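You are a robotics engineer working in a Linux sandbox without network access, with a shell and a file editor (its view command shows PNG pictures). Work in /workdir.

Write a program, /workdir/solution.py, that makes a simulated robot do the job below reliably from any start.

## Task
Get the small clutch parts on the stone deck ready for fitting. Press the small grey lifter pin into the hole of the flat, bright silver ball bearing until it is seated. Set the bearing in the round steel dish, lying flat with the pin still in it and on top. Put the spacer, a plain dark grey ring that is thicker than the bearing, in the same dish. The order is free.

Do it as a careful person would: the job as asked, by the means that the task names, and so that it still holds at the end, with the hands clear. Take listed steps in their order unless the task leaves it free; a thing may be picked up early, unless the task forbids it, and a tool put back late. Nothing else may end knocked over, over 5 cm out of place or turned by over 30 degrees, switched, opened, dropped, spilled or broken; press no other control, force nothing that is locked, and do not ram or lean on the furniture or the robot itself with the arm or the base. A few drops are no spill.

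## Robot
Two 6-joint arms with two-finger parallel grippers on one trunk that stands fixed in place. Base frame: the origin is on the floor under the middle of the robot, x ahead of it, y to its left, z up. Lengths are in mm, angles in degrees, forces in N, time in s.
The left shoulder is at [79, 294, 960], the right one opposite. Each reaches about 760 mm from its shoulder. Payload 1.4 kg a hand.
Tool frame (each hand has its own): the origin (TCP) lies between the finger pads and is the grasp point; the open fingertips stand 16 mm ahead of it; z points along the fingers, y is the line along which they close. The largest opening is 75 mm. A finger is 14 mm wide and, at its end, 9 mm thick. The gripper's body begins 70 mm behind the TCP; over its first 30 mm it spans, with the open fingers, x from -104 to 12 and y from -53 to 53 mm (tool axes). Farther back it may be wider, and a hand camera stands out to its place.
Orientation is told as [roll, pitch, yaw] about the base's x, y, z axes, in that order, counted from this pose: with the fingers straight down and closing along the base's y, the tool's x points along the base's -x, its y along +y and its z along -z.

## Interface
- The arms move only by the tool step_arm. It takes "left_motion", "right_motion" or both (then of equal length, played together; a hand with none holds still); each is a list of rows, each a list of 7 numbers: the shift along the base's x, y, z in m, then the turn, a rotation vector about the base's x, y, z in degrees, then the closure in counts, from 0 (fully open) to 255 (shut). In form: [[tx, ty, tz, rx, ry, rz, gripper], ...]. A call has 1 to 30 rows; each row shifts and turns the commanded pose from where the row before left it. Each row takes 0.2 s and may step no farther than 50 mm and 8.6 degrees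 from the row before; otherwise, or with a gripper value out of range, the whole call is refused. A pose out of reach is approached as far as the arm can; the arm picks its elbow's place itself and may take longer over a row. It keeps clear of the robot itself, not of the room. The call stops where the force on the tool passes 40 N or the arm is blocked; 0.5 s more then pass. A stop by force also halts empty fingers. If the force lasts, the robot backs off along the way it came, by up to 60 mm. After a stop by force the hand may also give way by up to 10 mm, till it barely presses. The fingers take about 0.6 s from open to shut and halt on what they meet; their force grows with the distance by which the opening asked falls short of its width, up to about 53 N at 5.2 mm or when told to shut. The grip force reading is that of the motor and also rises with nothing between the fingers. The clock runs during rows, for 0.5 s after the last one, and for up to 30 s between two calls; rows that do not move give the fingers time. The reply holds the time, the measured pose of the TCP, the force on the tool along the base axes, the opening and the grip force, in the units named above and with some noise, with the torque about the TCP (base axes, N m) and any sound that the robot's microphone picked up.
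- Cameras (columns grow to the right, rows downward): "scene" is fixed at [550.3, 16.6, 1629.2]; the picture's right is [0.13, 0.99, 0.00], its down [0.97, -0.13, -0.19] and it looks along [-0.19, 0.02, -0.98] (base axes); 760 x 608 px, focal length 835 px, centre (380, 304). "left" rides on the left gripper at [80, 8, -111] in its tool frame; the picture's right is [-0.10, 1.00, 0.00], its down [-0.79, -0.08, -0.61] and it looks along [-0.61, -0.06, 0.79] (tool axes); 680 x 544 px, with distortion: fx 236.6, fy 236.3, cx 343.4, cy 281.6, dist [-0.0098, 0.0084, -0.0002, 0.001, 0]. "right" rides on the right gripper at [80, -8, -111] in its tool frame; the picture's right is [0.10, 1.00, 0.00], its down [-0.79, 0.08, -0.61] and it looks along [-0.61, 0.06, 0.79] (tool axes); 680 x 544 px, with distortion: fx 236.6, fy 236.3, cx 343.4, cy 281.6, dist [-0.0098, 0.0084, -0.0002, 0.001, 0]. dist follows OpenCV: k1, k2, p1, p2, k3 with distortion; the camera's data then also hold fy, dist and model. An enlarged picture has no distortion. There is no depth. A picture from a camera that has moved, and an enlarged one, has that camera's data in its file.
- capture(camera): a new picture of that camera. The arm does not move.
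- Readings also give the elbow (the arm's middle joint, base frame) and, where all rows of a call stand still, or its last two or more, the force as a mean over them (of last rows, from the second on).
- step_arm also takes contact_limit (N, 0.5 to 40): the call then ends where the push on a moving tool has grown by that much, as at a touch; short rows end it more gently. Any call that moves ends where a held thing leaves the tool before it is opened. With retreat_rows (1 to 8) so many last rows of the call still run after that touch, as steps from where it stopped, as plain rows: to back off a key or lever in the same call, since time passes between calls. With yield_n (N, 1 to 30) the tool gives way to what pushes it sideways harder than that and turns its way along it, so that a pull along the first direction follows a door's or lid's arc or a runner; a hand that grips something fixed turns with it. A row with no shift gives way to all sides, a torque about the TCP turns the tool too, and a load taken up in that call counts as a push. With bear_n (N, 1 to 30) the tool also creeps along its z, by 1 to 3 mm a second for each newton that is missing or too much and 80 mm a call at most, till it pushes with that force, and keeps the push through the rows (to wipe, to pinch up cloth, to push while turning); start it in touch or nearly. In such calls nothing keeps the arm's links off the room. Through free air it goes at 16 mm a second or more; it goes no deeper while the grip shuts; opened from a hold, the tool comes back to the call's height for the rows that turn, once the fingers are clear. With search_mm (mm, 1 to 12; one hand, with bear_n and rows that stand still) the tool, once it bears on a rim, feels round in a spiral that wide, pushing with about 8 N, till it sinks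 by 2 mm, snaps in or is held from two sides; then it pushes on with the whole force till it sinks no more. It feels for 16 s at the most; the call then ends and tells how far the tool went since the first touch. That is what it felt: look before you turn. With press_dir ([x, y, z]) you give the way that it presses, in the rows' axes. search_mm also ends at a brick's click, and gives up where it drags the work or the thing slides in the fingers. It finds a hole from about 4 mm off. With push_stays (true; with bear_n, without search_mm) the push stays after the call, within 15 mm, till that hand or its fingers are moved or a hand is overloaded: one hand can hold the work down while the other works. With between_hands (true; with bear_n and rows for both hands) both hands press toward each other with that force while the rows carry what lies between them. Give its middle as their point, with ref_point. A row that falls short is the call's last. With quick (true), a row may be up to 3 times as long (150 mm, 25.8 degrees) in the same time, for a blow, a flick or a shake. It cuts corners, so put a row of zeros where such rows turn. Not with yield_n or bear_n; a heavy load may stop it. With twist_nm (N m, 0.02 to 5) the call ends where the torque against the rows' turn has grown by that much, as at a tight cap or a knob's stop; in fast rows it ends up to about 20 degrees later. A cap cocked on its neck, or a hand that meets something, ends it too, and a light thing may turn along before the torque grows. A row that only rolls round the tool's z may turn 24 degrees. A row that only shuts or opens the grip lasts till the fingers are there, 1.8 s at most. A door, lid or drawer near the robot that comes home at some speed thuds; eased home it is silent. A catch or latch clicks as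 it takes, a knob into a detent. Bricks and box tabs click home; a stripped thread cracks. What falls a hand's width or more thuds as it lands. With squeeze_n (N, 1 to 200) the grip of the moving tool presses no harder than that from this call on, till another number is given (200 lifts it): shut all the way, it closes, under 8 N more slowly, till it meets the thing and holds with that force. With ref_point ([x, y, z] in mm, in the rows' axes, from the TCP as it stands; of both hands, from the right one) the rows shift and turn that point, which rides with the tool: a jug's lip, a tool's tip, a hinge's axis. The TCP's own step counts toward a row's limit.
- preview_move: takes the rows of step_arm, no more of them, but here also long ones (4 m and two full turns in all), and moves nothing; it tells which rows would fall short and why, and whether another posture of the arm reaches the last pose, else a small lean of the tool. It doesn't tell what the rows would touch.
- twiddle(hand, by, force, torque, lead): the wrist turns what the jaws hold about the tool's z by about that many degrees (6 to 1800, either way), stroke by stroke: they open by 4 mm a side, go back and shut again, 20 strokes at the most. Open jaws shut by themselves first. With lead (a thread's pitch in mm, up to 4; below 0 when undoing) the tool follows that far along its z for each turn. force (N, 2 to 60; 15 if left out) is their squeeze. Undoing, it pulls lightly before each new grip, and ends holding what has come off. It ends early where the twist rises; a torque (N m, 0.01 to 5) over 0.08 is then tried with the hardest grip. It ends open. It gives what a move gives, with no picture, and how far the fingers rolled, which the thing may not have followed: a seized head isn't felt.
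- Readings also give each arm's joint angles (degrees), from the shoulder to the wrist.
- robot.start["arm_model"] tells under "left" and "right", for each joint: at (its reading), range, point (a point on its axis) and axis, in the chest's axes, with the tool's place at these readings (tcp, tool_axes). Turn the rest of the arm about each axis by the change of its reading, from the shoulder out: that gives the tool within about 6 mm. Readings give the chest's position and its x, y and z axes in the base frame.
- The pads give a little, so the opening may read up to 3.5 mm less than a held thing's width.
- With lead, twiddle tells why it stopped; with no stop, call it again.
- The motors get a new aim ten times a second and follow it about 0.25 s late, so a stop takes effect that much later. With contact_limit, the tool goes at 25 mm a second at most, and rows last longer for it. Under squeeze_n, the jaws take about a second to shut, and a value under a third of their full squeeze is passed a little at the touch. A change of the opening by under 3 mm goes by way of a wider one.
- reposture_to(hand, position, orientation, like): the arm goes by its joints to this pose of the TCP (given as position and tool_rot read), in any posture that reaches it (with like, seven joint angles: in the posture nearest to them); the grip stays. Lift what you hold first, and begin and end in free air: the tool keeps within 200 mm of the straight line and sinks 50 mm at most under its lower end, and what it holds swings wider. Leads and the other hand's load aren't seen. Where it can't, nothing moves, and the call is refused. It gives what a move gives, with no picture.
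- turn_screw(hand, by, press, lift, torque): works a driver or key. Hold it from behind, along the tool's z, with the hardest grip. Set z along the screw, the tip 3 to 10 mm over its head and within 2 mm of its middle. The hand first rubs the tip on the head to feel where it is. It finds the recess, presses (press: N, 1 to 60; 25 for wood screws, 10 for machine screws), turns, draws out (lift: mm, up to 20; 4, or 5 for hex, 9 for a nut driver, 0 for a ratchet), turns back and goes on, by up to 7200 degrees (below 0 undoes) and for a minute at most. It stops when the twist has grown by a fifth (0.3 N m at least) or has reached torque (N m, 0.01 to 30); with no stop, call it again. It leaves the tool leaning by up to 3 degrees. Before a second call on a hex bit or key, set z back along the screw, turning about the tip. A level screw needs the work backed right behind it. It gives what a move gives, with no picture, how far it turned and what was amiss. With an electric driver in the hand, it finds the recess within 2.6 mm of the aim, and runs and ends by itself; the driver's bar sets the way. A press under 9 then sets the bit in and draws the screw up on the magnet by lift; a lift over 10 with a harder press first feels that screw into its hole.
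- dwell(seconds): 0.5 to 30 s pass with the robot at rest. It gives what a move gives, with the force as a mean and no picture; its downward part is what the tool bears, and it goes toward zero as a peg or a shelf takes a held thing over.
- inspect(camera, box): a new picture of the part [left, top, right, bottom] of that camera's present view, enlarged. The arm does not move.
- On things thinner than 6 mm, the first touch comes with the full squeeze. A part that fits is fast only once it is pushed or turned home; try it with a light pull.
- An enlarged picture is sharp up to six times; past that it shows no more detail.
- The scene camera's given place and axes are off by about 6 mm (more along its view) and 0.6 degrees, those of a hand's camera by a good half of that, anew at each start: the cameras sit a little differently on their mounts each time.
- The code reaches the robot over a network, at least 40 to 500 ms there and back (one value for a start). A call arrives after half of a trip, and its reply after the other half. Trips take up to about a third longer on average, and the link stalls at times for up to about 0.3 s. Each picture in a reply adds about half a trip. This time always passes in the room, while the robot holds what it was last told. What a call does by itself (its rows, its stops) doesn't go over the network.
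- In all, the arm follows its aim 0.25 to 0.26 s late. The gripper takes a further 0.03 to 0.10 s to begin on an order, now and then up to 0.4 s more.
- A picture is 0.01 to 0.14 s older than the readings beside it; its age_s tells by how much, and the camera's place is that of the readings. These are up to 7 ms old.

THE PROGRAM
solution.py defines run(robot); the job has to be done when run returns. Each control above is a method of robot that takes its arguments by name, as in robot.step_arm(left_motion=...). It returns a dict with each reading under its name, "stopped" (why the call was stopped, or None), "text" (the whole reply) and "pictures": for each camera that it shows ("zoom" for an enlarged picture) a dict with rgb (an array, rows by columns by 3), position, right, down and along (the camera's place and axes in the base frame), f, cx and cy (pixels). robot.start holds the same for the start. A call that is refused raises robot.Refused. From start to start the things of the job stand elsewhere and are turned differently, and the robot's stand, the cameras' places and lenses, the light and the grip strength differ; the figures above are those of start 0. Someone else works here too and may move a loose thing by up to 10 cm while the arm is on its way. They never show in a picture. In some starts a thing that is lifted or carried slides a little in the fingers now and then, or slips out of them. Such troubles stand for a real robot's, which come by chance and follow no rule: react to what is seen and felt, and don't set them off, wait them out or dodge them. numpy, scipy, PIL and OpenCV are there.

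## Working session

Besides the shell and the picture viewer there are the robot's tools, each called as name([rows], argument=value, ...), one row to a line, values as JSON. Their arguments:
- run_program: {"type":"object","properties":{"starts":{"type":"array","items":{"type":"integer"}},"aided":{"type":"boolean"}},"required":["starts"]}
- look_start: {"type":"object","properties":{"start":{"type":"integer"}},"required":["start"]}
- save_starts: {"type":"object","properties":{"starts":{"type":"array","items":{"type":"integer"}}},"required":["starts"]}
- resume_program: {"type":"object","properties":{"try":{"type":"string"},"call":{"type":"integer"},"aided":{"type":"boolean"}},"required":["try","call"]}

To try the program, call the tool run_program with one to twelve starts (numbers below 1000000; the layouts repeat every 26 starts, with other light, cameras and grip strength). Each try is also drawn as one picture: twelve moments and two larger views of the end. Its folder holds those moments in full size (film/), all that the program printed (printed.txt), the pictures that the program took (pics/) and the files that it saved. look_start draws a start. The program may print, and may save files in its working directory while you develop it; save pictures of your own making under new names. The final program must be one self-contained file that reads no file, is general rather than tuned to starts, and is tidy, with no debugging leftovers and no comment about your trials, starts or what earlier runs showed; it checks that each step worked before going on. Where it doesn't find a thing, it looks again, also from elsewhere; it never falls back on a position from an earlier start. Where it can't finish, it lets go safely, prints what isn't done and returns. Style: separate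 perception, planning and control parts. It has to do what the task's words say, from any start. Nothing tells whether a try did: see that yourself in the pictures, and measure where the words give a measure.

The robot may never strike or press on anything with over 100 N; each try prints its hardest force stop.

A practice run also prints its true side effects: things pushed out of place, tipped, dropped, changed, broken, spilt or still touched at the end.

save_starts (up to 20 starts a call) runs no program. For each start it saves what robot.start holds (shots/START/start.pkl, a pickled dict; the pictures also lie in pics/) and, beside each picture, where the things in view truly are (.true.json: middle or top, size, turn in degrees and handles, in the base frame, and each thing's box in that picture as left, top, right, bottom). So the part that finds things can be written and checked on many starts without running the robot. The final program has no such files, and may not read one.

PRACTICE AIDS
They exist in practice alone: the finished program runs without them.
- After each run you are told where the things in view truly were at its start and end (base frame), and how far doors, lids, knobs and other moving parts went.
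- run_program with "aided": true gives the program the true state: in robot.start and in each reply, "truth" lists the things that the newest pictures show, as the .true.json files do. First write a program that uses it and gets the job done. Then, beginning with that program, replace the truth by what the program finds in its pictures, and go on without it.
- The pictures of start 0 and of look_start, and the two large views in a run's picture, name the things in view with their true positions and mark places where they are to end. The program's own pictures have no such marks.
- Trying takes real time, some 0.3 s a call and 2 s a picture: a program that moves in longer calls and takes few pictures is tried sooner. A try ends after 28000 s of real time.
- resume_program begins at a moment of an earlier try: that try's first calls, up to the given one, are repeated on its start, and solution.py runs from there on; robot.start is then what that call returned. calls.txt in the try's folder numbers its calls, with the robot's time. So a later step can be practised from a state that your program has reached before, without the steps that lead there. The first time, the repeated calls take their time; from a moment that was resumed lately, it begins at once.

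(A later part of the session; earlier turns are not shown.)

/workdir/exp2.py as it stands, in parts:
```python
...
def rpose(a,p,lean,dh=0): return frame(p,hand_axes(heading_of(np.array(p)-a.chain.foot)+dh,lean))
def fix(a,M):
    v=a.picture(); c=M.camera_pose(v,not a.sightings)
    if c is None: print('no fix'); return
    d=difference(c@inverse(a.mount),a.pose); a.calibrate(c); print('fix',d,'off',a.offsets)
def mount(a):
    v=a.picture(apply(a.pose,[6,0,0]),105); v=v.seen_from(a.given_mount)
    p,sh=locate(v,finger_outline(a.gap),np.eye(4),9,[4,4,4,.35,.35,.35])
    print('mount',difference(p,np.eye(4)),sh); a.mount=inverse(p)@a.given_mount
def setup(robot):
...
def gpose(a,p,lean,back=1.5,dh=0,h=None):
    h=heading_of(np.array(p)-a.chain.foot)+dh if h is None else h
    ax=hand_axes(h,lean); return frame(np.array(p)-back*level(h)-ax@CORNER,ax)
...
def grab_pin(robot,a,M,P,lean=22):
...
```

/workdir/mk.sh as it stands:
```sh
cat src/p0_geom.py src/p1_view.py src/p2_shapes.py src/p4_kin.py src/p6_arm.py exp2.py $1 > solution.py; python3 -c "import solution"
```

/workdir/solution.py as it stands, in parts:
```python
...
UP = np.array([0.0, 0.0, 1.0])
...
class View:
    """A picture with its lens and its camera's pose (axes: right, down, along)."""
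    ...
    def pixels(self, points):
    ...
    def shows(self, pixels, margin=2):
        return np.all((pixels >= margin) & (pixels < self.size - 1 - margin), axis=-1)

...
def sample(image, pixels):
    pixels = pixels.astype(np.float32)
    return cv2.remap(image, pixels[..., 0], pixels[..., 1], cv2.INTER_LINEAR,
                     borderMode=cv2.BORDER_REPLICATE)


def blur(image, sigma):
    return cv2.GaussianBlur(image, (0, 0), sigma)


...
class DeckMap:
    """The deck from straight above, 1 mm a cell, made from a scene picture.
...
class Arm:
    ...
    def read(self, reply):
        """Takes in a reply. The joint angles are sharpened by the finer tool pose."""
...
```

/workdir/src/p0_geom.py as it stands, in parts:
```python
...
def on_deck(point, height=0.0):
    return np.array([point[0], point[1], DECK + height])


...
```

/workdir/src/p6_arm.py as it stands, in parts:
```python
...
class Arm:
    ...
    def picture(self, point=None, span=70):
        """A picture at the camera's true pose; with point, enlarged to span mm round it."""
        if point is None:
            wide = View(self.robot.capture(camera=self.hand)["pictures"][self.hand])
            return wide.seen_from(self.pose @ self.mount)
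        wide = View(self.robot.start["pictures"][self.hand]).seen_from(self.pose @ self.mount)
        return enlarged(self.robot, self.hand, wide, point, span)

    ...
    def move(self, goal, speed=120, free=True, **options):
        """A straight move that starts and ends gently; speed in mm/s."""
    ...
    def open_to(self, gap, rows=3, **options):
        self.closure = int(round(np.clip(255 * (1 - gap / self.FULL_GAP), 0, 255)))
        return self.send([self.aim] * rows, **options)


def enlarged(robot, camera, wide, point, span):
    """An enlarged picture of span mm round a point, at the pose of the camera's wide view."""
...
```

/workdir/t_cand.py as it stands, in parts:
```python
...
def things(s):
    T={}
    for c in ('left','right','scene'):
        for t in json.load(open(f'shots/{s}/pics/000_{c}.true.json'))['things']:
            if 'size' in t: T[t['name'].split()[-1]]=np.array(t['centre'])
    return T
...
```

View /workdir/pics/a.png

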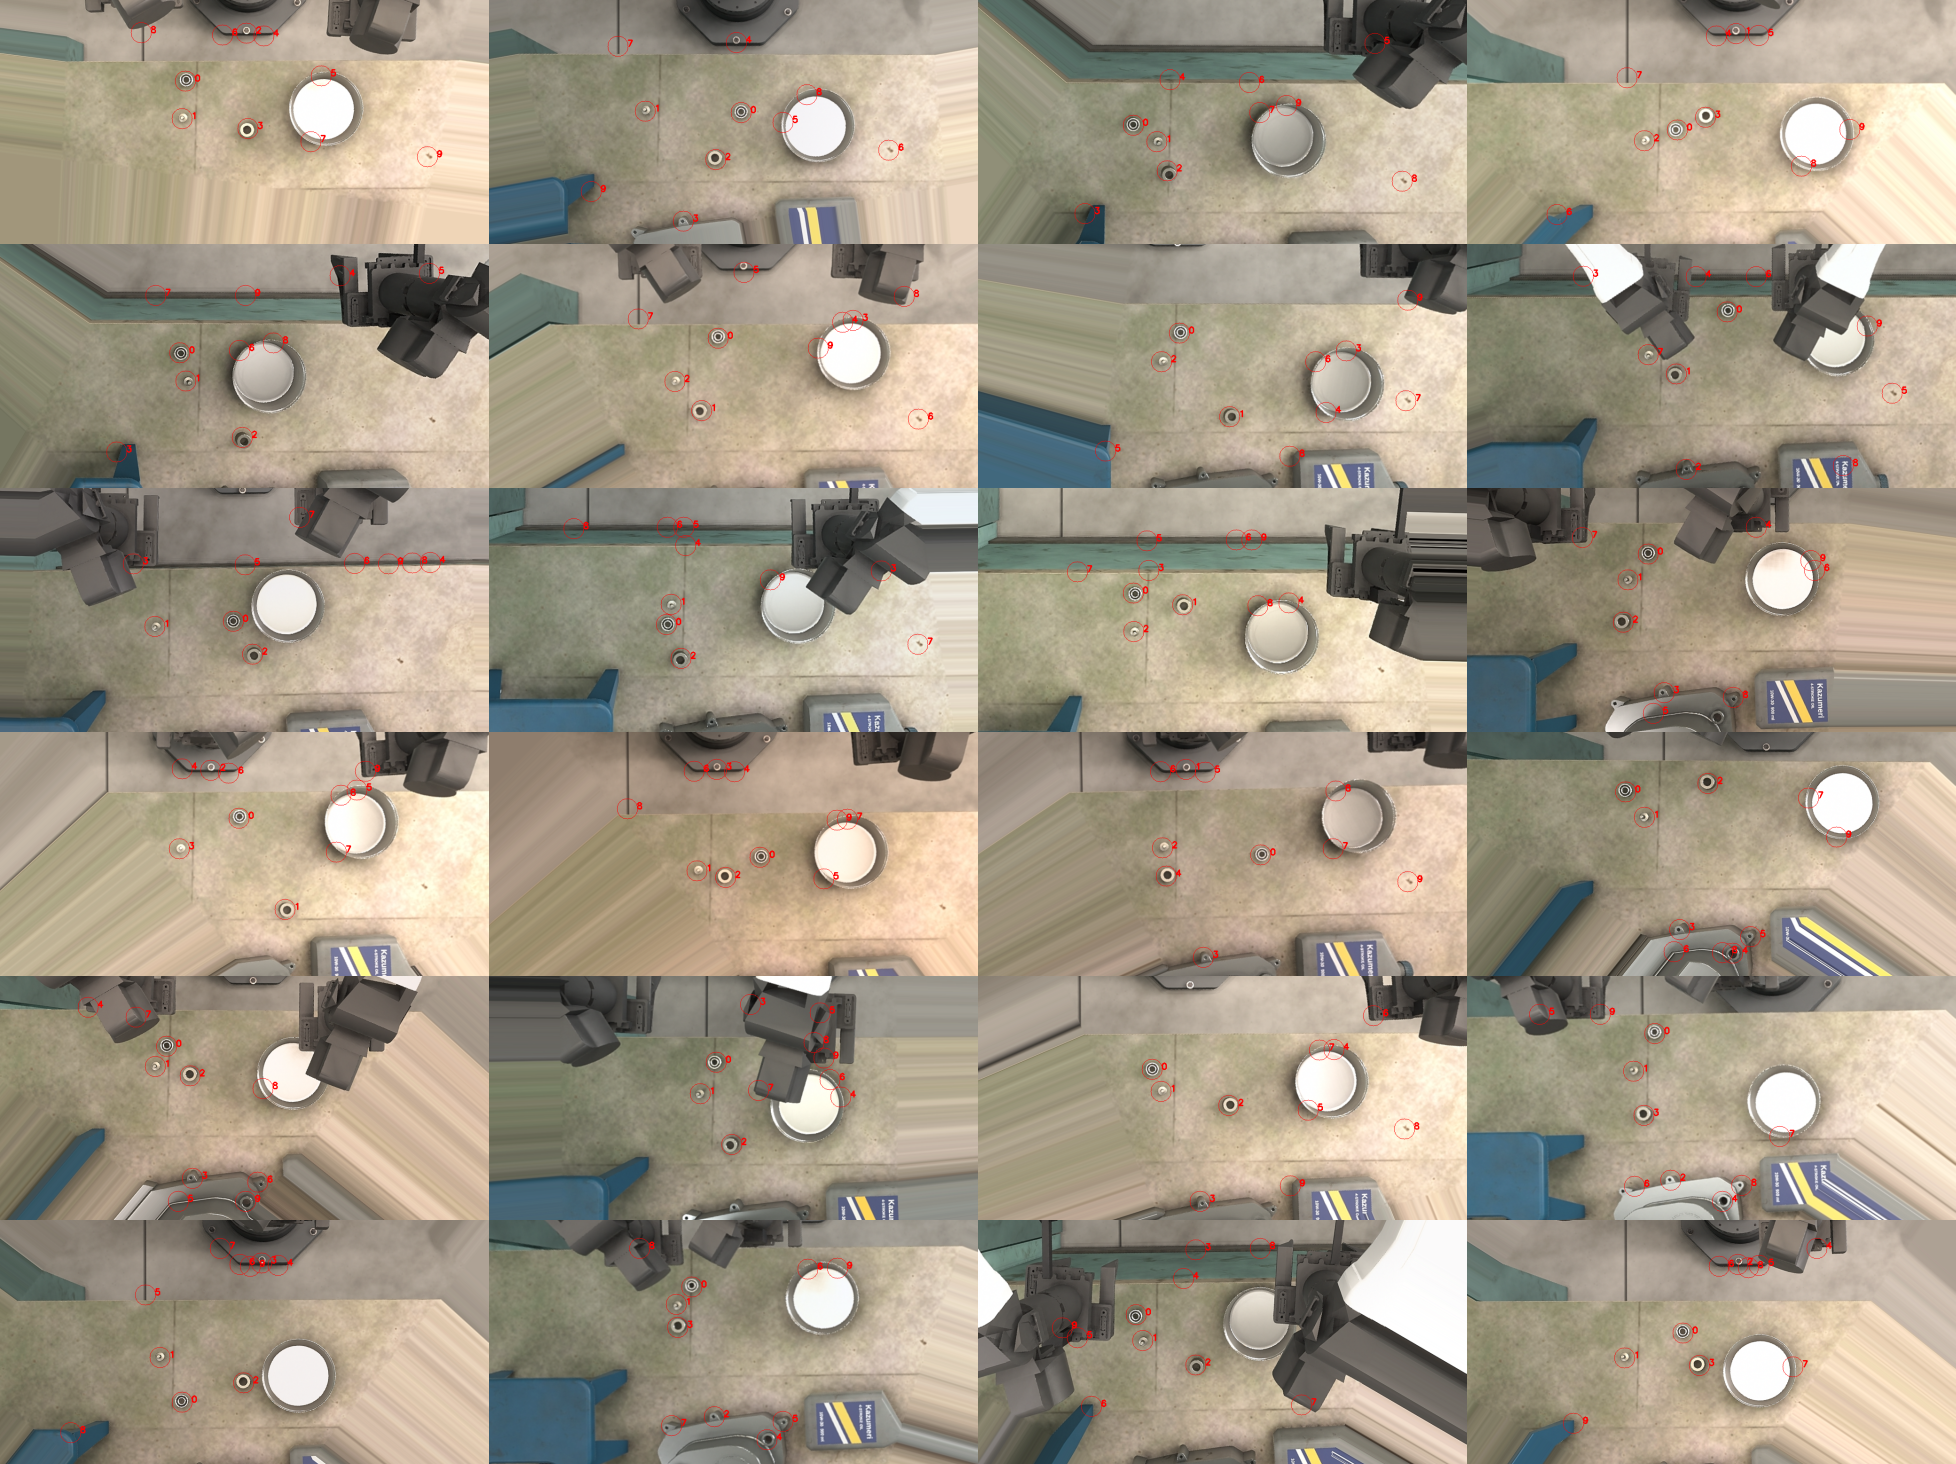

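```bash
cd /workdir && cat > t_dish.py <<'E'
from solution import *
import pickle,json,sys
exec(open('t_cand.py').read().split('ims=[]')[0])
ims=[]
def field_of(shade):
    dx, dy = (cv2.Scharr(shade, cv2.CV_32F, *order) / 32 for order in ((1, 0), (0, 1)))
    field = np.dstack([(dx * dx - dy * dy).sum(axis=2), (2 * dx * dy).sum(axis=2)])
    return field / (np.linalg.norm(field, axis=2, keepdims=True) + 0.06 ** 2)
for s in range(40):
    st=pickle.load(open(f'shots/{s}/start.pkl','rb')); v=View(st['pictures']['scene']); M=DeckMap(v); T=things(s)
    tot=0
    for r,h in ((74,42),(60,3)):
        px=v.pixels(M.cells+h*UP); f=field_of(blur(sample(v.shade,px),1))*v.shows(px)[...,None]
        y,x=np.mgrid[-80:81,-80:81]; d=np.hypot(x,y)+1e-6; w=np.exp(-((d-r)/2)**2); w/=w.sum()
        tot=tot+cv2.filter2D(f[...,0],-1,w*(x*x-y*y)/d**2,borderType=0)+cv2.filter2D(f[...,1],-1,w*2*x*y/d**2,borderType=0)
    i,j=np.unravel_index(tot.argmax(),tot.shape); p=M.cells[i,j]; best=tot[i,j]; cv2.circle(tot,(int(j),int(i)),40,-1,-1)
    print(s,p[:2]-T['dish'][:2],round(best,2),round(tot.max(),2))
    sh=blur(np.log(M.colour+12),1.5)
    g=np.sqrt(sum(cv2.Scharr(sh,cv2.CV_32F,*o)**2 for o in((1,0),(0,1))).mean(axis=2))/32
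    e=((g>.028)&M.known).astype(np.uint8)
    im=np.clip(M.colour,0,255).astype(np.uint8).copy(); im[e>0]=(255,0,0)
    ims.append(cv2.resize(im,None,fx=.47,fy=.47,interpolation=cv2.INTER_AREA))
cv2.imwrite('pics/a.png',np.vstack([np.hstack(ims[i:i+4]) for i in range(0,24,4)])[...,::-1])
E
python3 t_dish.py
```

```text
0 [ 9. -2.] 0.8 0.3
1 [-4. -8.] 0.91 0.31
2 [10. -7.] 0.98 0.3
3 [  7. -10.] 0.79 0.27
4 [1. 8.] 1.09 0.33
5 [1. 2.] 0.94 0.32
6 [10.  3.] 0.99 0.32
7 [-1.  1.] 0.46 0.34
8 [ -1. -10.] 0.92 0.31
9 [8. 2.] 0.85 0.3
10 [15. -4.] 0.98 0.43
11 [2. 5.] 0.79 0.36
12 [ 7. -9.] 1.02 0.4
13 [1. 1.] 0.89 0.31
14 [-3.  3.] 0.93 0.38
15 [ -5. -10.] 0.75 0.39
16 [  3. -14.] 0.61 0.34
17 [11. 10.] 0.75 0.37
18 [2. 0.] 0.99 0.31
19 [ 9. 16.] 0.85 0.42
20 [-3.  4.] 0.73 0.28
21 [-8. 12.] 0.83 0.39
22 [13.  9.] 0.83 0.4
23 [ 0. -5.] 0.81 0.36
24 [ 5. -2.] 0.87 0.26
25 [8. 2.] 0.72 0.34
26 [-10.   5.] 0.87 0.36
27 [-12.   4.] 0.9 0.31
28 [-19.  -3.] 0.91 0.33
29 [1. 4.] 0.73 0.48
30 [-6.  4.] 0.94 0.4
31 [-1.  2.] 0.82 0.53
32 [-17.  -8.] 1.03 0.45
33 [ -4. -12.] 0.85 0.32
34 [11.  0.] 0.76 0.26
35 [-8. -2.] 0.8 0.34
36 [-5. -1.] 0.97 0.41
37 [ -1. -11.] 0.84 0.34
38 [ 4. -8.] 0.84 0.34
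39 [-6. -2.] 0.95 0.57
```

View /workdir/pics/a.png

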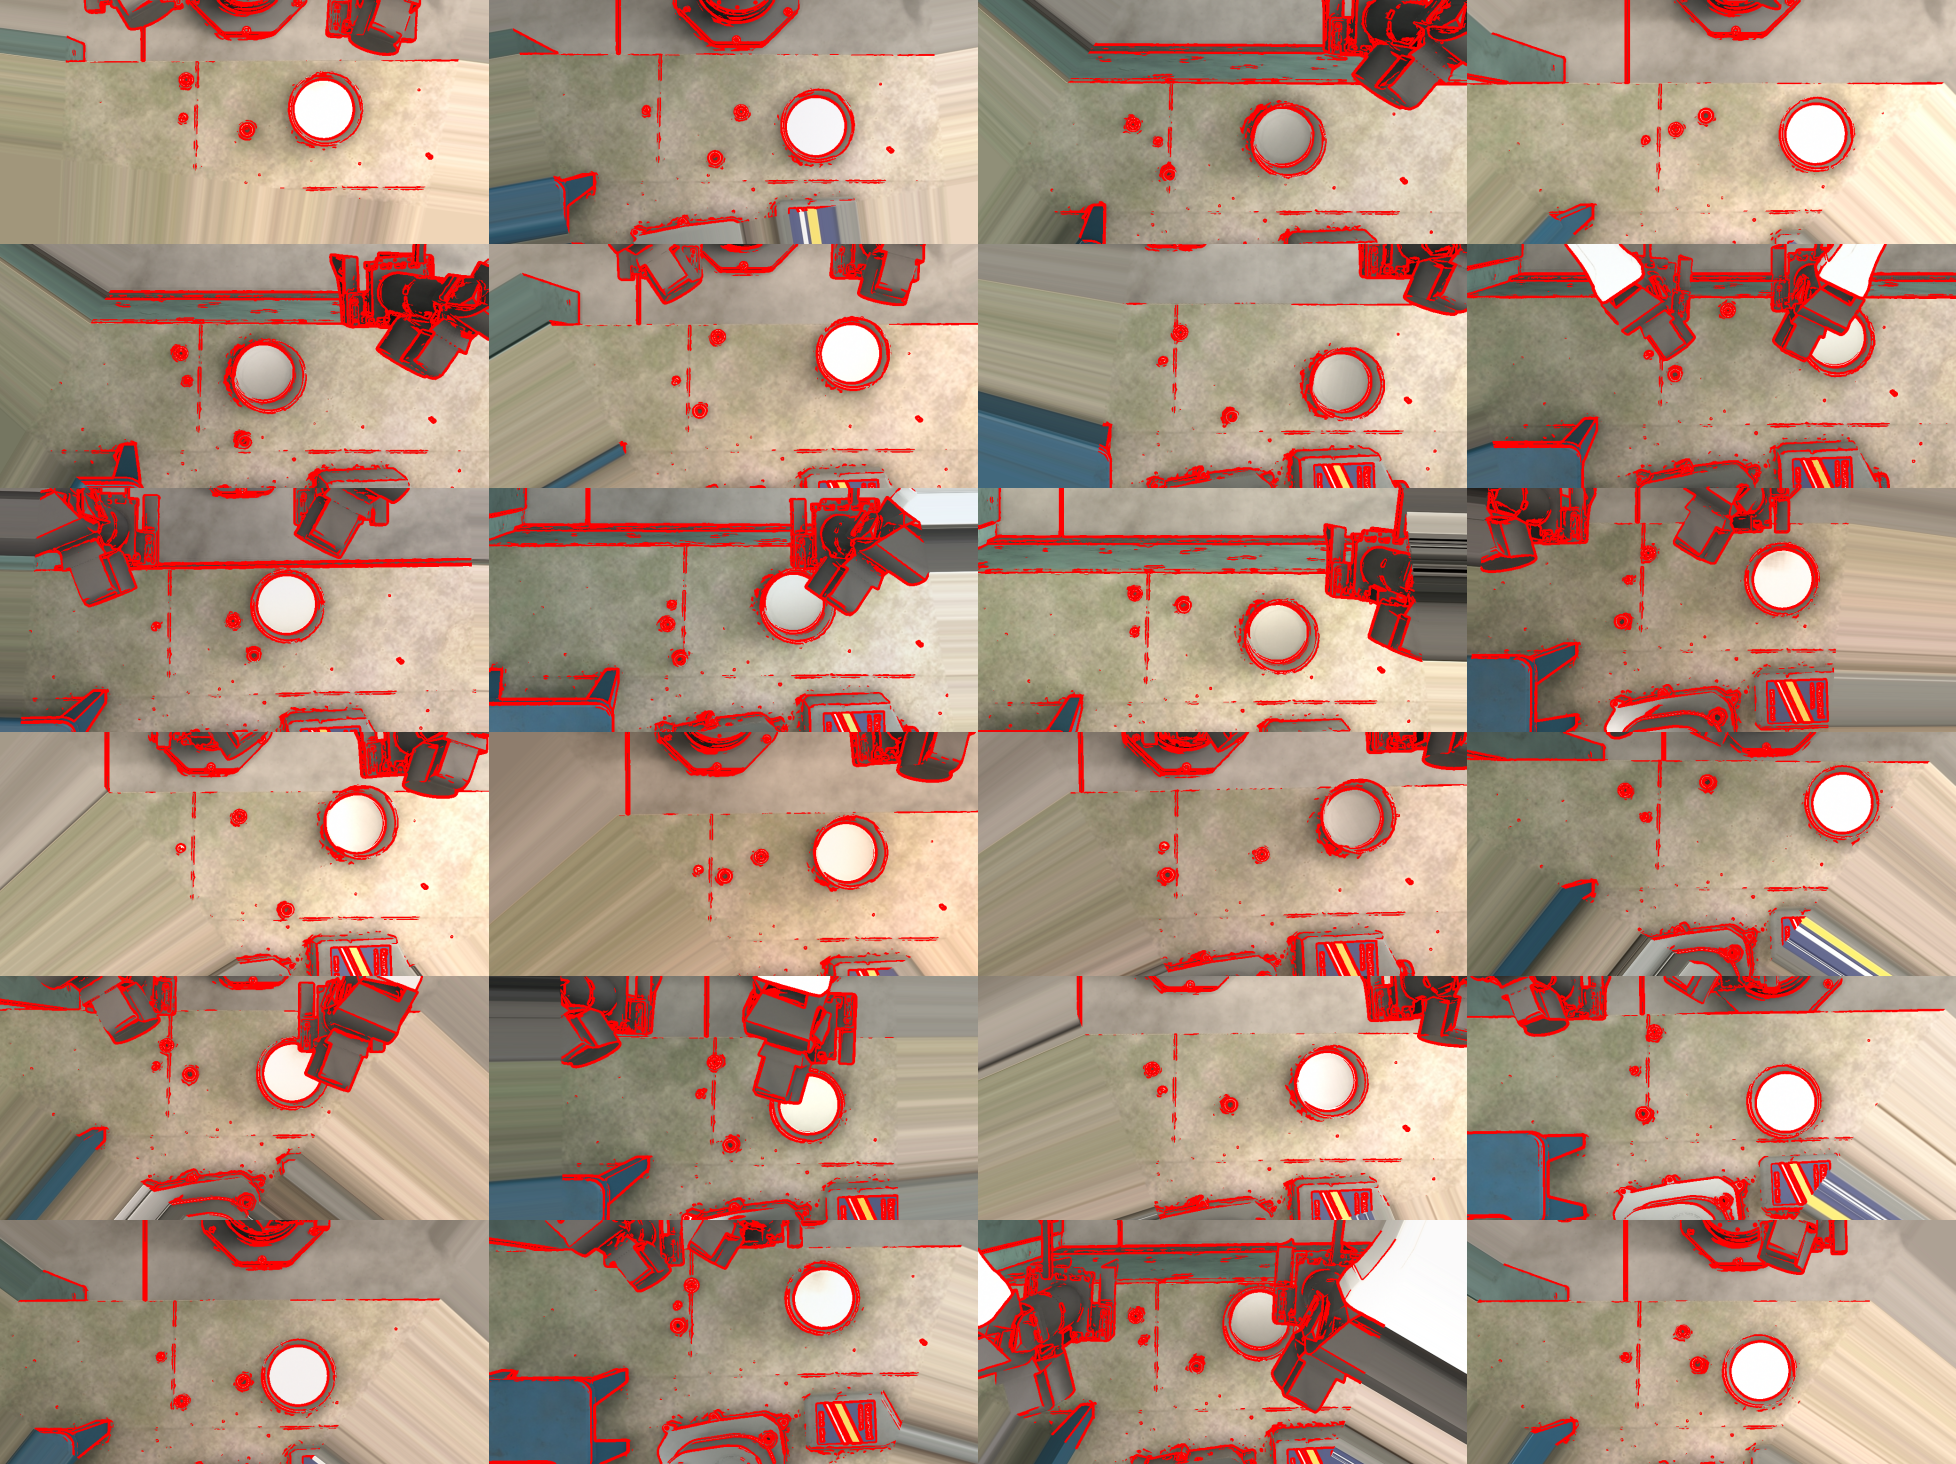

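```bash
cd /workdir && cat > e9.py <<'E'
LOG=[]
def keep(tag,v,extra=None): LOG.append((tag,v.pose,v.focal,v.centre,v.distortion,v.rgb.astype(np.uint8),extra))
def run(robot):
    R,L,sc,M,P,T=setup(robot)
    d=T['dish']; keep('scene',sc); keep('dish',enlarged(robot,'scene',sc,d,220),d)
    a=L; a.open_to(50); a.move(rpose(a,[d[0]-20,d[1]+20,850],25),150); mount(a); fix(a,M); keep('dishhand',a.picture())
    a.move(gpose(a,on_deck(d,70),28),60); fix(a,M); keep('dishhand',a.picture())
    a.move(rpose(L,[290,480,950],15),200)
    a=R; held=grab_pin(robot,a,M,P)
    rng=np.random.default_rng(int(d[0]))
    p=on_deck([530,-190],rng.uniform(25,50))
    a.move(gpose(a,p,rng.uniform(35,50) if rng.random()<.7 else 22),60)
    a.open_to(30); print(a.reply['text'][-200:]); robot.dwell(seconds=3)
    a.move(gpose(a,on_deck(p,60),22),60); fix(a,M)
    tr=[t for t in robot.capture(camera='right')['truth'] if 'pin' in t['name']]; print(tr)
    keep('hand',a.picture())
    q=np.array(tr[0]['centre']) if tr else p
    keep('handzoom',a.picture(q,70),tr)
    a.move(rpose(R,[290,-480,950],15),200)
    keep('scene',View(robot.capture(camera='scene')['pictures']['scene']))
    keep('zoom',enlarged(robot,'scene',sc,q,120),tr)
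    pickle.dump(LOG,open('log.pkl','wb'))
E
sh mk.sh e9.py
```

```text
(no output)
```

run_program(starts=[0,1,6,7,14,12], aided=true)

```text
start 0: the program ran to its end; ended at 80 s after 46 calls; force stops 0; side effects: none; picture: runs/014_start0/film.png
truly, at the start (base frame, mm): clutch release bearing middle [460.0, -123.0, 724.0], turned -48.0 degrees; steel parts dish middle [523.0, 166.0, 741.0], turned -120.0 degrees; spacer ring middle [566.0, 5.0, 727.0], turned -31.0 degrees; clutch lifter pin middle [540.0, -130.0, 731.0], turned -90.0 degrees
truly, at the end (base frame, mm): clutch release bearing middle [460.0, -123.0, 724.0], turned -48.0 degrees; steel parts dish middle [523.0, 166.0, 741.0], turned -120.0 degrees; spacer ring middle [566.0, 5.0, 727.0], turned -31.0 degrees; rag middle [490.0, -689.0, 727.0]; clutch lifter pin middle [519.0, -187.0, 731.0], turned -96.0 degrees
truly, parts that move: driver chuck turns from 0 (shut) to 360 (open) degrees: 0 at the start, 0 to 0 on the way, 0 at the end
pin [ 550.12 -129.94  720.  ] 0.6524243354797363
bearing [ 470.08 -123.11  720.  ] 0.807951807975769
ring [575.56   5.35 720.  ] 0.9469369649887085
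mount [-1.07  2.42  1.48  0.19 -0.12 -0.06] 0.9646815061569214
fix [ 9.58 -3.46  8.23  2.   -5.12 -2.63] off [ 0.78 -0.52  0.06 -3.95  2.03 -3.09]
fix [ 0.17  0.64 -0.24  0.08 -0.03 -0.04] off [ 0.76 -0.49  0.05 -4.03  2.06 -3.16]
mount [-3.41  2.24 -0.68 -0.27  0.01  0.13] 0.9711538553237915
fix [ 9.29 -3.59 -4.63 -3.41  2.25  2.45] off [ 0.1   0.65 -0.55  2.95  1.47 -3.07]
pin [ 550.29 -129.95  720.  ] 0.7722598910331726
settle 1 [ 0.27 -0.17  0.41  0.18  0.06 -0.39]
fix [-0.23  0.45 -0.99 -0.07  0.13  0.16] off [ 0.11  0.71 -0.68  3.16  1.47 -3.14]
pin [ 550.2  -129.84  720.  ] 0.7630966901779175
settle 2 [-0.14 -0.37 -0.76 -0.04  0.13 -0.02]
pin [ 549.   -131.13  720.  ] 0.7983530163764954
shut t 56.9 pos [ 548.68 -130.04  749.29] F [-1.2, -0.6, 2.0] gap 6.2 53.4 stop None
pin shut [ 548.68 -129.77  720.07] [ 0.49  0.08 -0.  ] 0.6826201677322388
lifted t 60.2 pos [ 546.86 -131.06  774.04] F [2.7, 2.3, -3.0] gap 6.2 53.7 stop None
pin lifted [ 0.    0.04  0.12  0.25 -0.27 -0.  ] 0.7638358473777771
ight_elbow: [260.4, -254.1, 1149.2]
right joints allow a turn about the tool's z of: [120.0, -120.0]
chest position: [-0.0, -0.1, 959.9]
chest axes: [[1.0, 0.0, 0.0], [0.0, 1.0, 0.0], [0.0, 0.0, 1.0]]
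fix [ 0.12  2.09 -0.42  0.08 -0.11  0.2 ] off [ 0.05  0.67 -0.62  3.18  1.4  -3.29]
[{'name': 'clutch lifter pin', 'centre': [519.0, -187.0, 731.0], 'size': [19.0, 19.0, 22.0], 'yaw': -96.0, 'tilt': 0, 'foot_top_z': [720.0, 742.0]}]

start 1: the program ran to its end; ended at 94 s after 50 calls; force stops 0; side effects: none; picture: runs/014_start1/film.png
truly, at the start (base frame, mm): clutch release bearing middle [543.0, 22.0, 724.0], turned 73.0 degrees; steel parts dish middle [574.0, 180.0, 741.0], turned 59.0 degrees; spacer ring middle [641.0, -33.0, 727.0], turned 41.0 degrees; clutch lifter pin middle [540.0, -180.0, 731.0], turned -90.0 degrees
truly, at the end (base frame, mm): clutch release bearing middle [543.0, 22.0, 724.0], turned 73.0 degrees; steel parts dish middle [574.0, 180.0, 741.0], turned 59.0 degrees; spacer ring middle [641.0, -33.0, 727.0], turned 41.0 degrees; rag middle [490.0, -739.0, 727.0]; clutch lifter pin middle [542.0, -202.0, 730.0], turned -109.0 degrees
pin [ 534.74 -185.18  720.  ] 0.6663976907730103
bearing [538.02  16.03 720.  ] 0.9132154583930969
ring [635.47 -38.7  720.  ] 0.9208457469940186
mount [-4.22 -1.62  0.44  0.28 -0.03 -0.07] 1.0
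fix [-4.77 -6.97 -1.39  1.69 -0.01  1.72] off [0.96 0.05 0.14 0.2  2.59 1.71]
fix [-0.34  0.25  0.1   0.07  0.07  0.  ] off [0.97 0.05 0.16 0.21 2.63 1.71]
mount [-0.73  0.77  0.11 -0.08 -0.07  0.05] 1.0
fix [-5.89 -7.13 -1.24 -0.3   0.37  1.52] off [-0.36 -0.07  0.31  0.23 -0.5  -1.82]
pin [ 534.7  -185.26  720.  ] 0.8247687220573425
settle 4 [-0.71 -0.66 -0.89  0.08  0.23  0.03]
fix [-0.09  0.12  0.23 -0.    0.03  0.04] off [-0.36 -0.08  0.32  0.23 -0.51 -1.83]
pin [ 535.41 -184.98  720.  ] 0.7819081544876099
settle 3 [ 0.49 -0.89  0.02 -0.19 -0.17 -0.15]
pin [ 535.22 -185.63  720.  ] 0.819161593914032
shut t 69.7 pos [ 533.08 -184.21  748.58] F [-2.0, -0.4, 0.1] gap 6.7 54.2 stop None
pin shut [ 534.87 -183.61  720.11] [ 0.44 -0.08 -0.  ] 0.701151430606842
lifted t 73.3 pos [ 531.12 -185.15  773.58] F [0.4, 0.2, -2.5] gap 6.7 53.8 stop None
pin lifted [-0.07  0.08  0.11  0.37 -0.11 -0.  ] 0.7423084378242493
right_elbow: [267.5, -246.8, 1137.1]
right joints allow a turn about the tool's z of: [120.0, -120.0]
chest position: [0.1, -0.0, 960.0]
chest axes: [[1.0, 0.0, 0.0], [0.0, 1.0, 0.0], [0.0, 0.0, 1.0]]
fix [-0.45  1.69 -0.92 -0.06  0.05  0.24] off [-0.32 -0.08  0.36  0.21 -0.52 -1.89]
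[{'name': 'clutch lifter pin', 'centre': [542.0, -202.0, 730.0], 'size': [19.0, 19.0, 22.0], 'yaw': -109.0, 'tilt': 62, 'foot_top_z': [714.0, 747.0]}]

start 6: the program crashed; ended at 0 s after 1 calls; force stops 0; side effects: none; picture: runs/014_start6/film.png
truly, at the start (base frame, mm): clutch release bearing middle [479.0, -93.0, 724.0], turned -53.0 degrees; steel parts dish middle [582.0, 243.0, 741.0], turned -54.0 degrees; spacer ring middle [656.0, 14.0, 727.0], turned 148.0 degrees; rag middle [490.0, -689.0, 727.0]
truly, at the end (base frame, mm): clutch release bearing middle [479.0, -93.0, 724.0], turned -53.0 degrees; steel parts dish middle [582.0, 243.0, 741.0], turned -54.0 degrees; spacer ring middle [656.0, 14.0, 727.0], turned 148.0 degrees; rag middle [490.0, -689.0, 727.0]
Traceback (most recent call last):
  File "solution.py", line 658, in run
    R,L,sc,M,P,T=setup(robot)
                 ~~~~~^^^^^^^
  File "solution.py", line 612, in setup
    R.move(rpose(R,[290,-480,950],15),200); L.move(rpose(L,[290,480,950],15),200)
    ~~~~~~^^^^^^^^^^^^^^^^^^^^^^^^^^^^^^^^
  File "solution.py", line 582, in move
    return self.follow(path, free, **options)
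           ~~~~~~~~~~~^^^^^^^^^^^^^^^^^^^^^^^
  File "solution.py", line 565, in follow
    stopped = self.send([ready] + list(aims) + [aims[-1]], **options)
  File "solution.py", line 551, in send
    self.read(self.robot.step_arm(**{self.hand + "_motion": rows}, **options))
              ~~~~~~~~~~~~~~~~~~~^^^^^^^^^^^^^^^^^^^^^^^^^^^^^^^^^^^^^^^^^^^^
Refused: row 5 steps farther than a row can; nothing moved

start 7: the program ran to its end; ended at 75 s after 48 calls; force stops 0; side effects: none; picture: runs/014_start7/film.png
truly, at the start (base frame, mm): clutch release bearing middle [446.0, 38.0, 724.0], turned -120.0 degrees; steel parts dish middle [501.0, 264.0, 741.0], turned 137.0 degrees; spacer ring middle [581.0, -74.0, 727.0], turned 106.0 degrees; clutch lifter pin middle [540.0, -130.0, 731.0], turned -90.0 degrees
truly, at the end (base frame, mm): clutch release bearing middle [446.0, 38.0, 724.0], turned -120.0 degrees; steel parts dish middle [501.0, 264.0, 741.0], turned 137.0 degrees; spacer ring middle [581.0, -74.0, 727.0], turned 106.0 degrees; rag middle [491.0, -689.0, 727.0]; clutch lifter pin middle [523.0, -187.0, 728.0], turned -65.0 degrees
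truly, parts that move: driver chuck turns from 0 (shut) to 360 (open) degrees: 0 at the start, 0 to 0 on the way, 0 at the end
pin [ 533.98 -133.27  720.  ] 0.764878511428833
bearing [439.77  34.67 720.  ] 0.7430830001831055
ring [574.72 -77.22 720.  ] 0.8383382558822632
mount [ 0.24  4.16 -1.69 -0.1   0.02  0.05] 0.9615384340286255
fix [-8.19 -1.81 -9.89  0.8   6.28  0.52] off [ 0.28  1.11 -0.38  5.43  0.81  0.52]
fix [ 0.67 -0.14 -0.14  0.05 -0.04 -0.04] off [ 0.23  1.12 -0.51  5.6   0.81  0.45]
mount [-6.45 -0.73  3.04  0.05 -0.06 -0.  ] 1.0
fix [-7.32 -6.72  0.33  1.67  0.71 -3.52] off [-0.73 -0.25  0.36  0.06 -0.61  3.24]
pin [ 533.84 -133.41  720.  ] 0.7081921100616455
settle 1 [-0.35  0.64 -0.49 -0.44 -0.13  0.14]
fix [-0.14 -0.43 -0.26  0.06 -0.01  0.02] off [-0.76 -0.22  0.37 -0.02 -0.66  3.23]
pin [ 533.71 -133.36  720.  ] 0.7096802592277527
settle 4 [-0.46 -0.51 -0.51  0.05  0.19 -0.11]
pin [ 533.59 -133.17  720.  ] 0.7861320972442627
shut t 52.5 pos [ 531.06 -134.64  748.84] F [-5.0, -2.9, 0.2] gap 6.4 56.7 stop None
pin shut [ 533.43 -133.75  720.09] [ 0.17 -0.13 -0.  ] 0.6613473892211914
lifted t 55.3 pos [ 528.28 -136.11  771.91] F [0.2, -0.1, -2.0] gap 6.4 56.4 stop None
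pin lifted [ 0.05  0.04 -0.   -0.02 -0.09  0.  ] 0.709304928779602
right_elbow: [232.8, -257.4, 1171.7]
right joints allow a turn about the tool's z of: [120.0, -110.0]
chest position: [0.1, -0.1, 959.8]
chest axes: [[1.0, 0.0, 0.0], [0.0, 1.0, 0.0], [0.0, 0.0, 1.0]]
fix [-0.03  2.79  0.9   0.08 -0.05  0.26] off [-0.74 -0.3   0.52 -0.11 -0.72  3.18]
[{'name': 'clutch lifter pin', 'centre': [523.0, -187.0, 728.0], 'size': [19.0, 19.0, 22.0], 'yaw': -65.0, 'tilt': 117, 'foot_top_z': [712.0, 744.0]}]

start 14: the program ran to its end; ended at 72 s after 46 calls; force stops 0; side effects: none; picture: runs/014_start14/film.png
truly, at the start (base frame, mm): clutch release bearing middle [560.0, 77.0, 724.0], turned -107.0 degrees; steel parts dish middle [487.0, 266.0, 741.0], turned -103.0 degrees; spacer ring middle [600.0, -124.0, 727.0], turned 141.0 degrees; clutch lifter pin middle [540.0, -130.0, 731.0], turned -90.0 degrees
truly, at the end (base frame, mm): clutch release bearing middle [560.0, 77.0, 724.0], turned -107.0 degrees; steel parts dish middle [487.0, 266.0, 741.0], turned -103.0 degrees; spacer ring middle [600.0, -124.0, 727.0], turned 141.0 degrees; rag middle [490.0, -689.0, 727.0]
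truly, parts that move: driver chuck turns from 0 (shut) to 360 (open) degrees: 0 at the start, 0 to 0 on the way, 0 at the end
pin [ 543.74 -125.06  720.  ] 0.5182921290397644
bearing [560.04  81.39 720.  ] 0.7613057494163513
ring [ 603.66 -118.35  720.  ] 0.8160523176193237
mount [-1.23 -0.91  3.54 -0.05  0.05  0.04] 1.0
fix [-5.94  4.04 -0.07  0.54  0.94  0.25] off [-0.18 -0.16  0.08  1.05  0.49 -0.16]
fix [ 0.04  0.79 -0.05  0.06  0.02 -0.03] off [-0.29 -0.18  0.11  1.04  0.47 -0.28]
mount [ 0.97 -0.45 -0.79  0.01  0.07 -0.06] 1.0
fix [ 5.4   4.04 -0.05 -2.91 -1.32  2.04] off [ 0.85  0.17 -0.2  -0.27  2.45 -2.31]
pin [ 544.05 -125.38  720.  ] 0.7679263353347778
settle 1 [-0.49  0.2  -0.39  0.25 -0.07 -0.52]
fix [-0.41  2.18  0.5  -0.06 -0.03  0.4 ] off [ 0.91  0.12 -0.19 -0.22  2.44 -2.46]
pin [ 544.19 -125.2   720.  ] 0.7501896023750305
settle 2 [-0.6  -0.47 -0.63 -0.17  0.11 -0.11]
pin [ 543.86 -124.86  720.  ] 0.7521315217018127
shut t 48.4 pos [ 542.72 -124.81  749.13] F [2.4, 1.4, 0.4] gap 5.9 58.0 stop None
pin shut [ 543.94 -124.65  720.04] [-0.77 -0.03  0.  ] 0.6420971155166626
lifted t 51.3 pos [ 541.18 -125.19  773.03] F [-0.2, -0.6, -2.2] gap 5.9 57.8 stop None
pin lifted [ 0.04  0.03  0.08  0.18 -0.25 -0.  ] 0.7066466808319092
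right_elbow: [232.2, -265.5, 1173.8]
right joints allow a turn about the tool's z of: [120.0, -120.0]
chest position: [0.2, -0.1, 960.0]
chest axes: [[1.0, 0.0, 0.0], [0.0, 1.0, 0.0], [0.0, 0.0, 1.0]]
fix [ 0.91 -0.24  0.01  0.32 -0.   -0.23] off [ 1.02  0.2  -0.31 -0.2   2.4  -2.32]
[{'name': 'clutch lifter pin', 'centre': [548.0, -182.0, 730.0], 'size': [19.0, 19.0, 22.0], 'yaw': -67.0, 'tilt': 78, 'foot_top_z': [716.0, 745.0]}]

start 12: the program ran to its end; ended at 83 s after 50 calls; force stops 0; side effects: none; picture: runs/014_start12/film.png
truly, at the start (base frame, mm): clutch release bearing middle [473.0, -5.0, 724.0], turned 12.0 degrees; steel parts dish middle [489.0, 239.0, 741.0], turned -89.0 degrees; spacer ring middle [671.0, 93.0, 727.0], turned 176.0 degrees; clutch lifter pin middle [540.0, -130.0, 731.0], turned -90.0 degrees
truly, at the end (base frame, mm): clutch release bearing middle [473.0, -5.0, 724.0], turned 12.0 degrees; steel parts dish middle [489.0, 239.0, 741.0], turned -89.0 degrees; spacer ring middle [671.0, 93.0, 727.0], turned 176.0 degrees; rag middle [490.0, -689.0, 727.0]; clutch lifter pin middle [538.0, -193.0, 728.0], turned -149.0 degrees
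truly, parts that move: driver chuck turns from 0 (shut) to 360 (open) degrees: 0 at the start, 0 to 0 on the way, 0 at the end
pin [ 547.37 -136.11  720.  ] 0.524989664554596
bearing [480.18 -12.03 720.  ] 0.8489701151847839
ring [676.8   86.58 720.  ] 0.8271657228469849
mount [-2.55 -0.43  4.18  0.    0.04 -0.01] 1.0
fix [ 5.92 -6.8  -3.55 -1.33  1.67  3.18] off [ 0.1   0.68 -0.45  1.22 -0.03  3.58]
fix [ 0.53  0.3   0.33  0.06  0.08 -0.01] off [ 0.04  0.64 -0.5   1.4  -0.03  3.51]
mount [ 1.15 -4.03  0.32  0.14  0.1  -0.04] 0.9807692170143127
fix [ 6.25 -6.6   1.27  2.07 -1.12 -1.05] off [-0.98 -0.03  0.07 -1.72 -1.44  0.7 ]
pin [ 547.5  -136.27  720.  ] 0.8642886877059937
settle 3 [ 0.08  0.36  0.14  0.18 -0.11  0.03]
fix [ 0.32 -0.23  0.07  0.18 -0.05  0.05] off [-1.02 -0.04  0.09 -1.79 -1.55  0.67]
pin [ 547.54 -136.23  720.  ] 0.8264088034629822
settle 4 [ 0.05 -0.07 -0.27 -0.02 -0.01 -0.05]
pin [ 547.89 -135.89  720.  ] 0.8316559195518494
shut t 61.7 pos [ 546.1  -136.58  748.08] F [2.1, 1.2, -0.6] gap 6.0 51.9 stop None
pin shut [ 548.99 -135.85  719.98] [-0.27 -1.   -0.  ] 0.697953999042511
lifted t 64.8 pos [ 543.54 -137.69  770.2 ] F [-2.0, -2.3, -2.3] gap 6.0 51.9 stop None
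pin lifted [ 0.06 -0.05 -0.01 -0.25 -0.08  0.  ] 0.7586836814880371
right_elbow: [267.3, -244.4, 1138.3]
right joints allow a turn about the tool's z of: [120.0, -120.0]
chest position: [0.0, -0.1, 960.1]
chest axes: [[1.0, 0.0, 0.0], [0.0, 1.0, 0.0], [0.0, 0.0, 1.0]]
fix [-0.31  2.76  0.4  -0.02  0.14  0.32] off [-1.19 -0.06  0.12 -1.77 -1.7   0.42]
[{'name': 'clutch lifter pin', 'centre': [538.0, -193.0, 728.0], 'size': [19.0, 19.0, 22.0], 'yaw': -149.0, 'tilt': 117, 'foot_top_z': [711.0, 745.0]}]
```

```bash
cd /workdir && cat > logs.py <<'E'
from solution import *
import pickle,glob
def load(run):
    out=[]
    for tag,pose,f,c,dist,rgb,extra in pickle.load(open(run+'/log.pkl','rb')):
        v=View.__new__(View); v.pose,v.focal,v.centre,v.distortion=pose,f,c,dist
        if isinstance(rgb,np.ndarray) and rgb.ndim==1: rgb=cv2.imdecode(rgb,1)
        v.rgb=rgb.astype(np.float32); v.shade=np.log(v.rgb+12); v.size=np.array(rgb.shape[1::-1]); out.append((tag,v,extra))
    return out
E
python3 - <<'E'
from logs import *
rows=[]
for s in (0,1,7,14,12):
    L=load(f'runs/014_start{s}')
    ims=[cv2.resize(v.rgb[150:450,190:565] if t=='zoom' else v.rgb,(390,312),interpolation=cv2.INTER_AREA) for t,v,e in L if t in('dish','dishhand','handzoom','zoom')]
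    rows.append(np.hstack(ims))
cv2.imwrite('pics/a.png',np.vstack(rows)[...,::-1])
E
```

```text
[ WARN:0@1.452] global loadsave.cpp:1063 imwrite_ Unsupported depth image for selected encoder is fallbacked to CV_8U.
```

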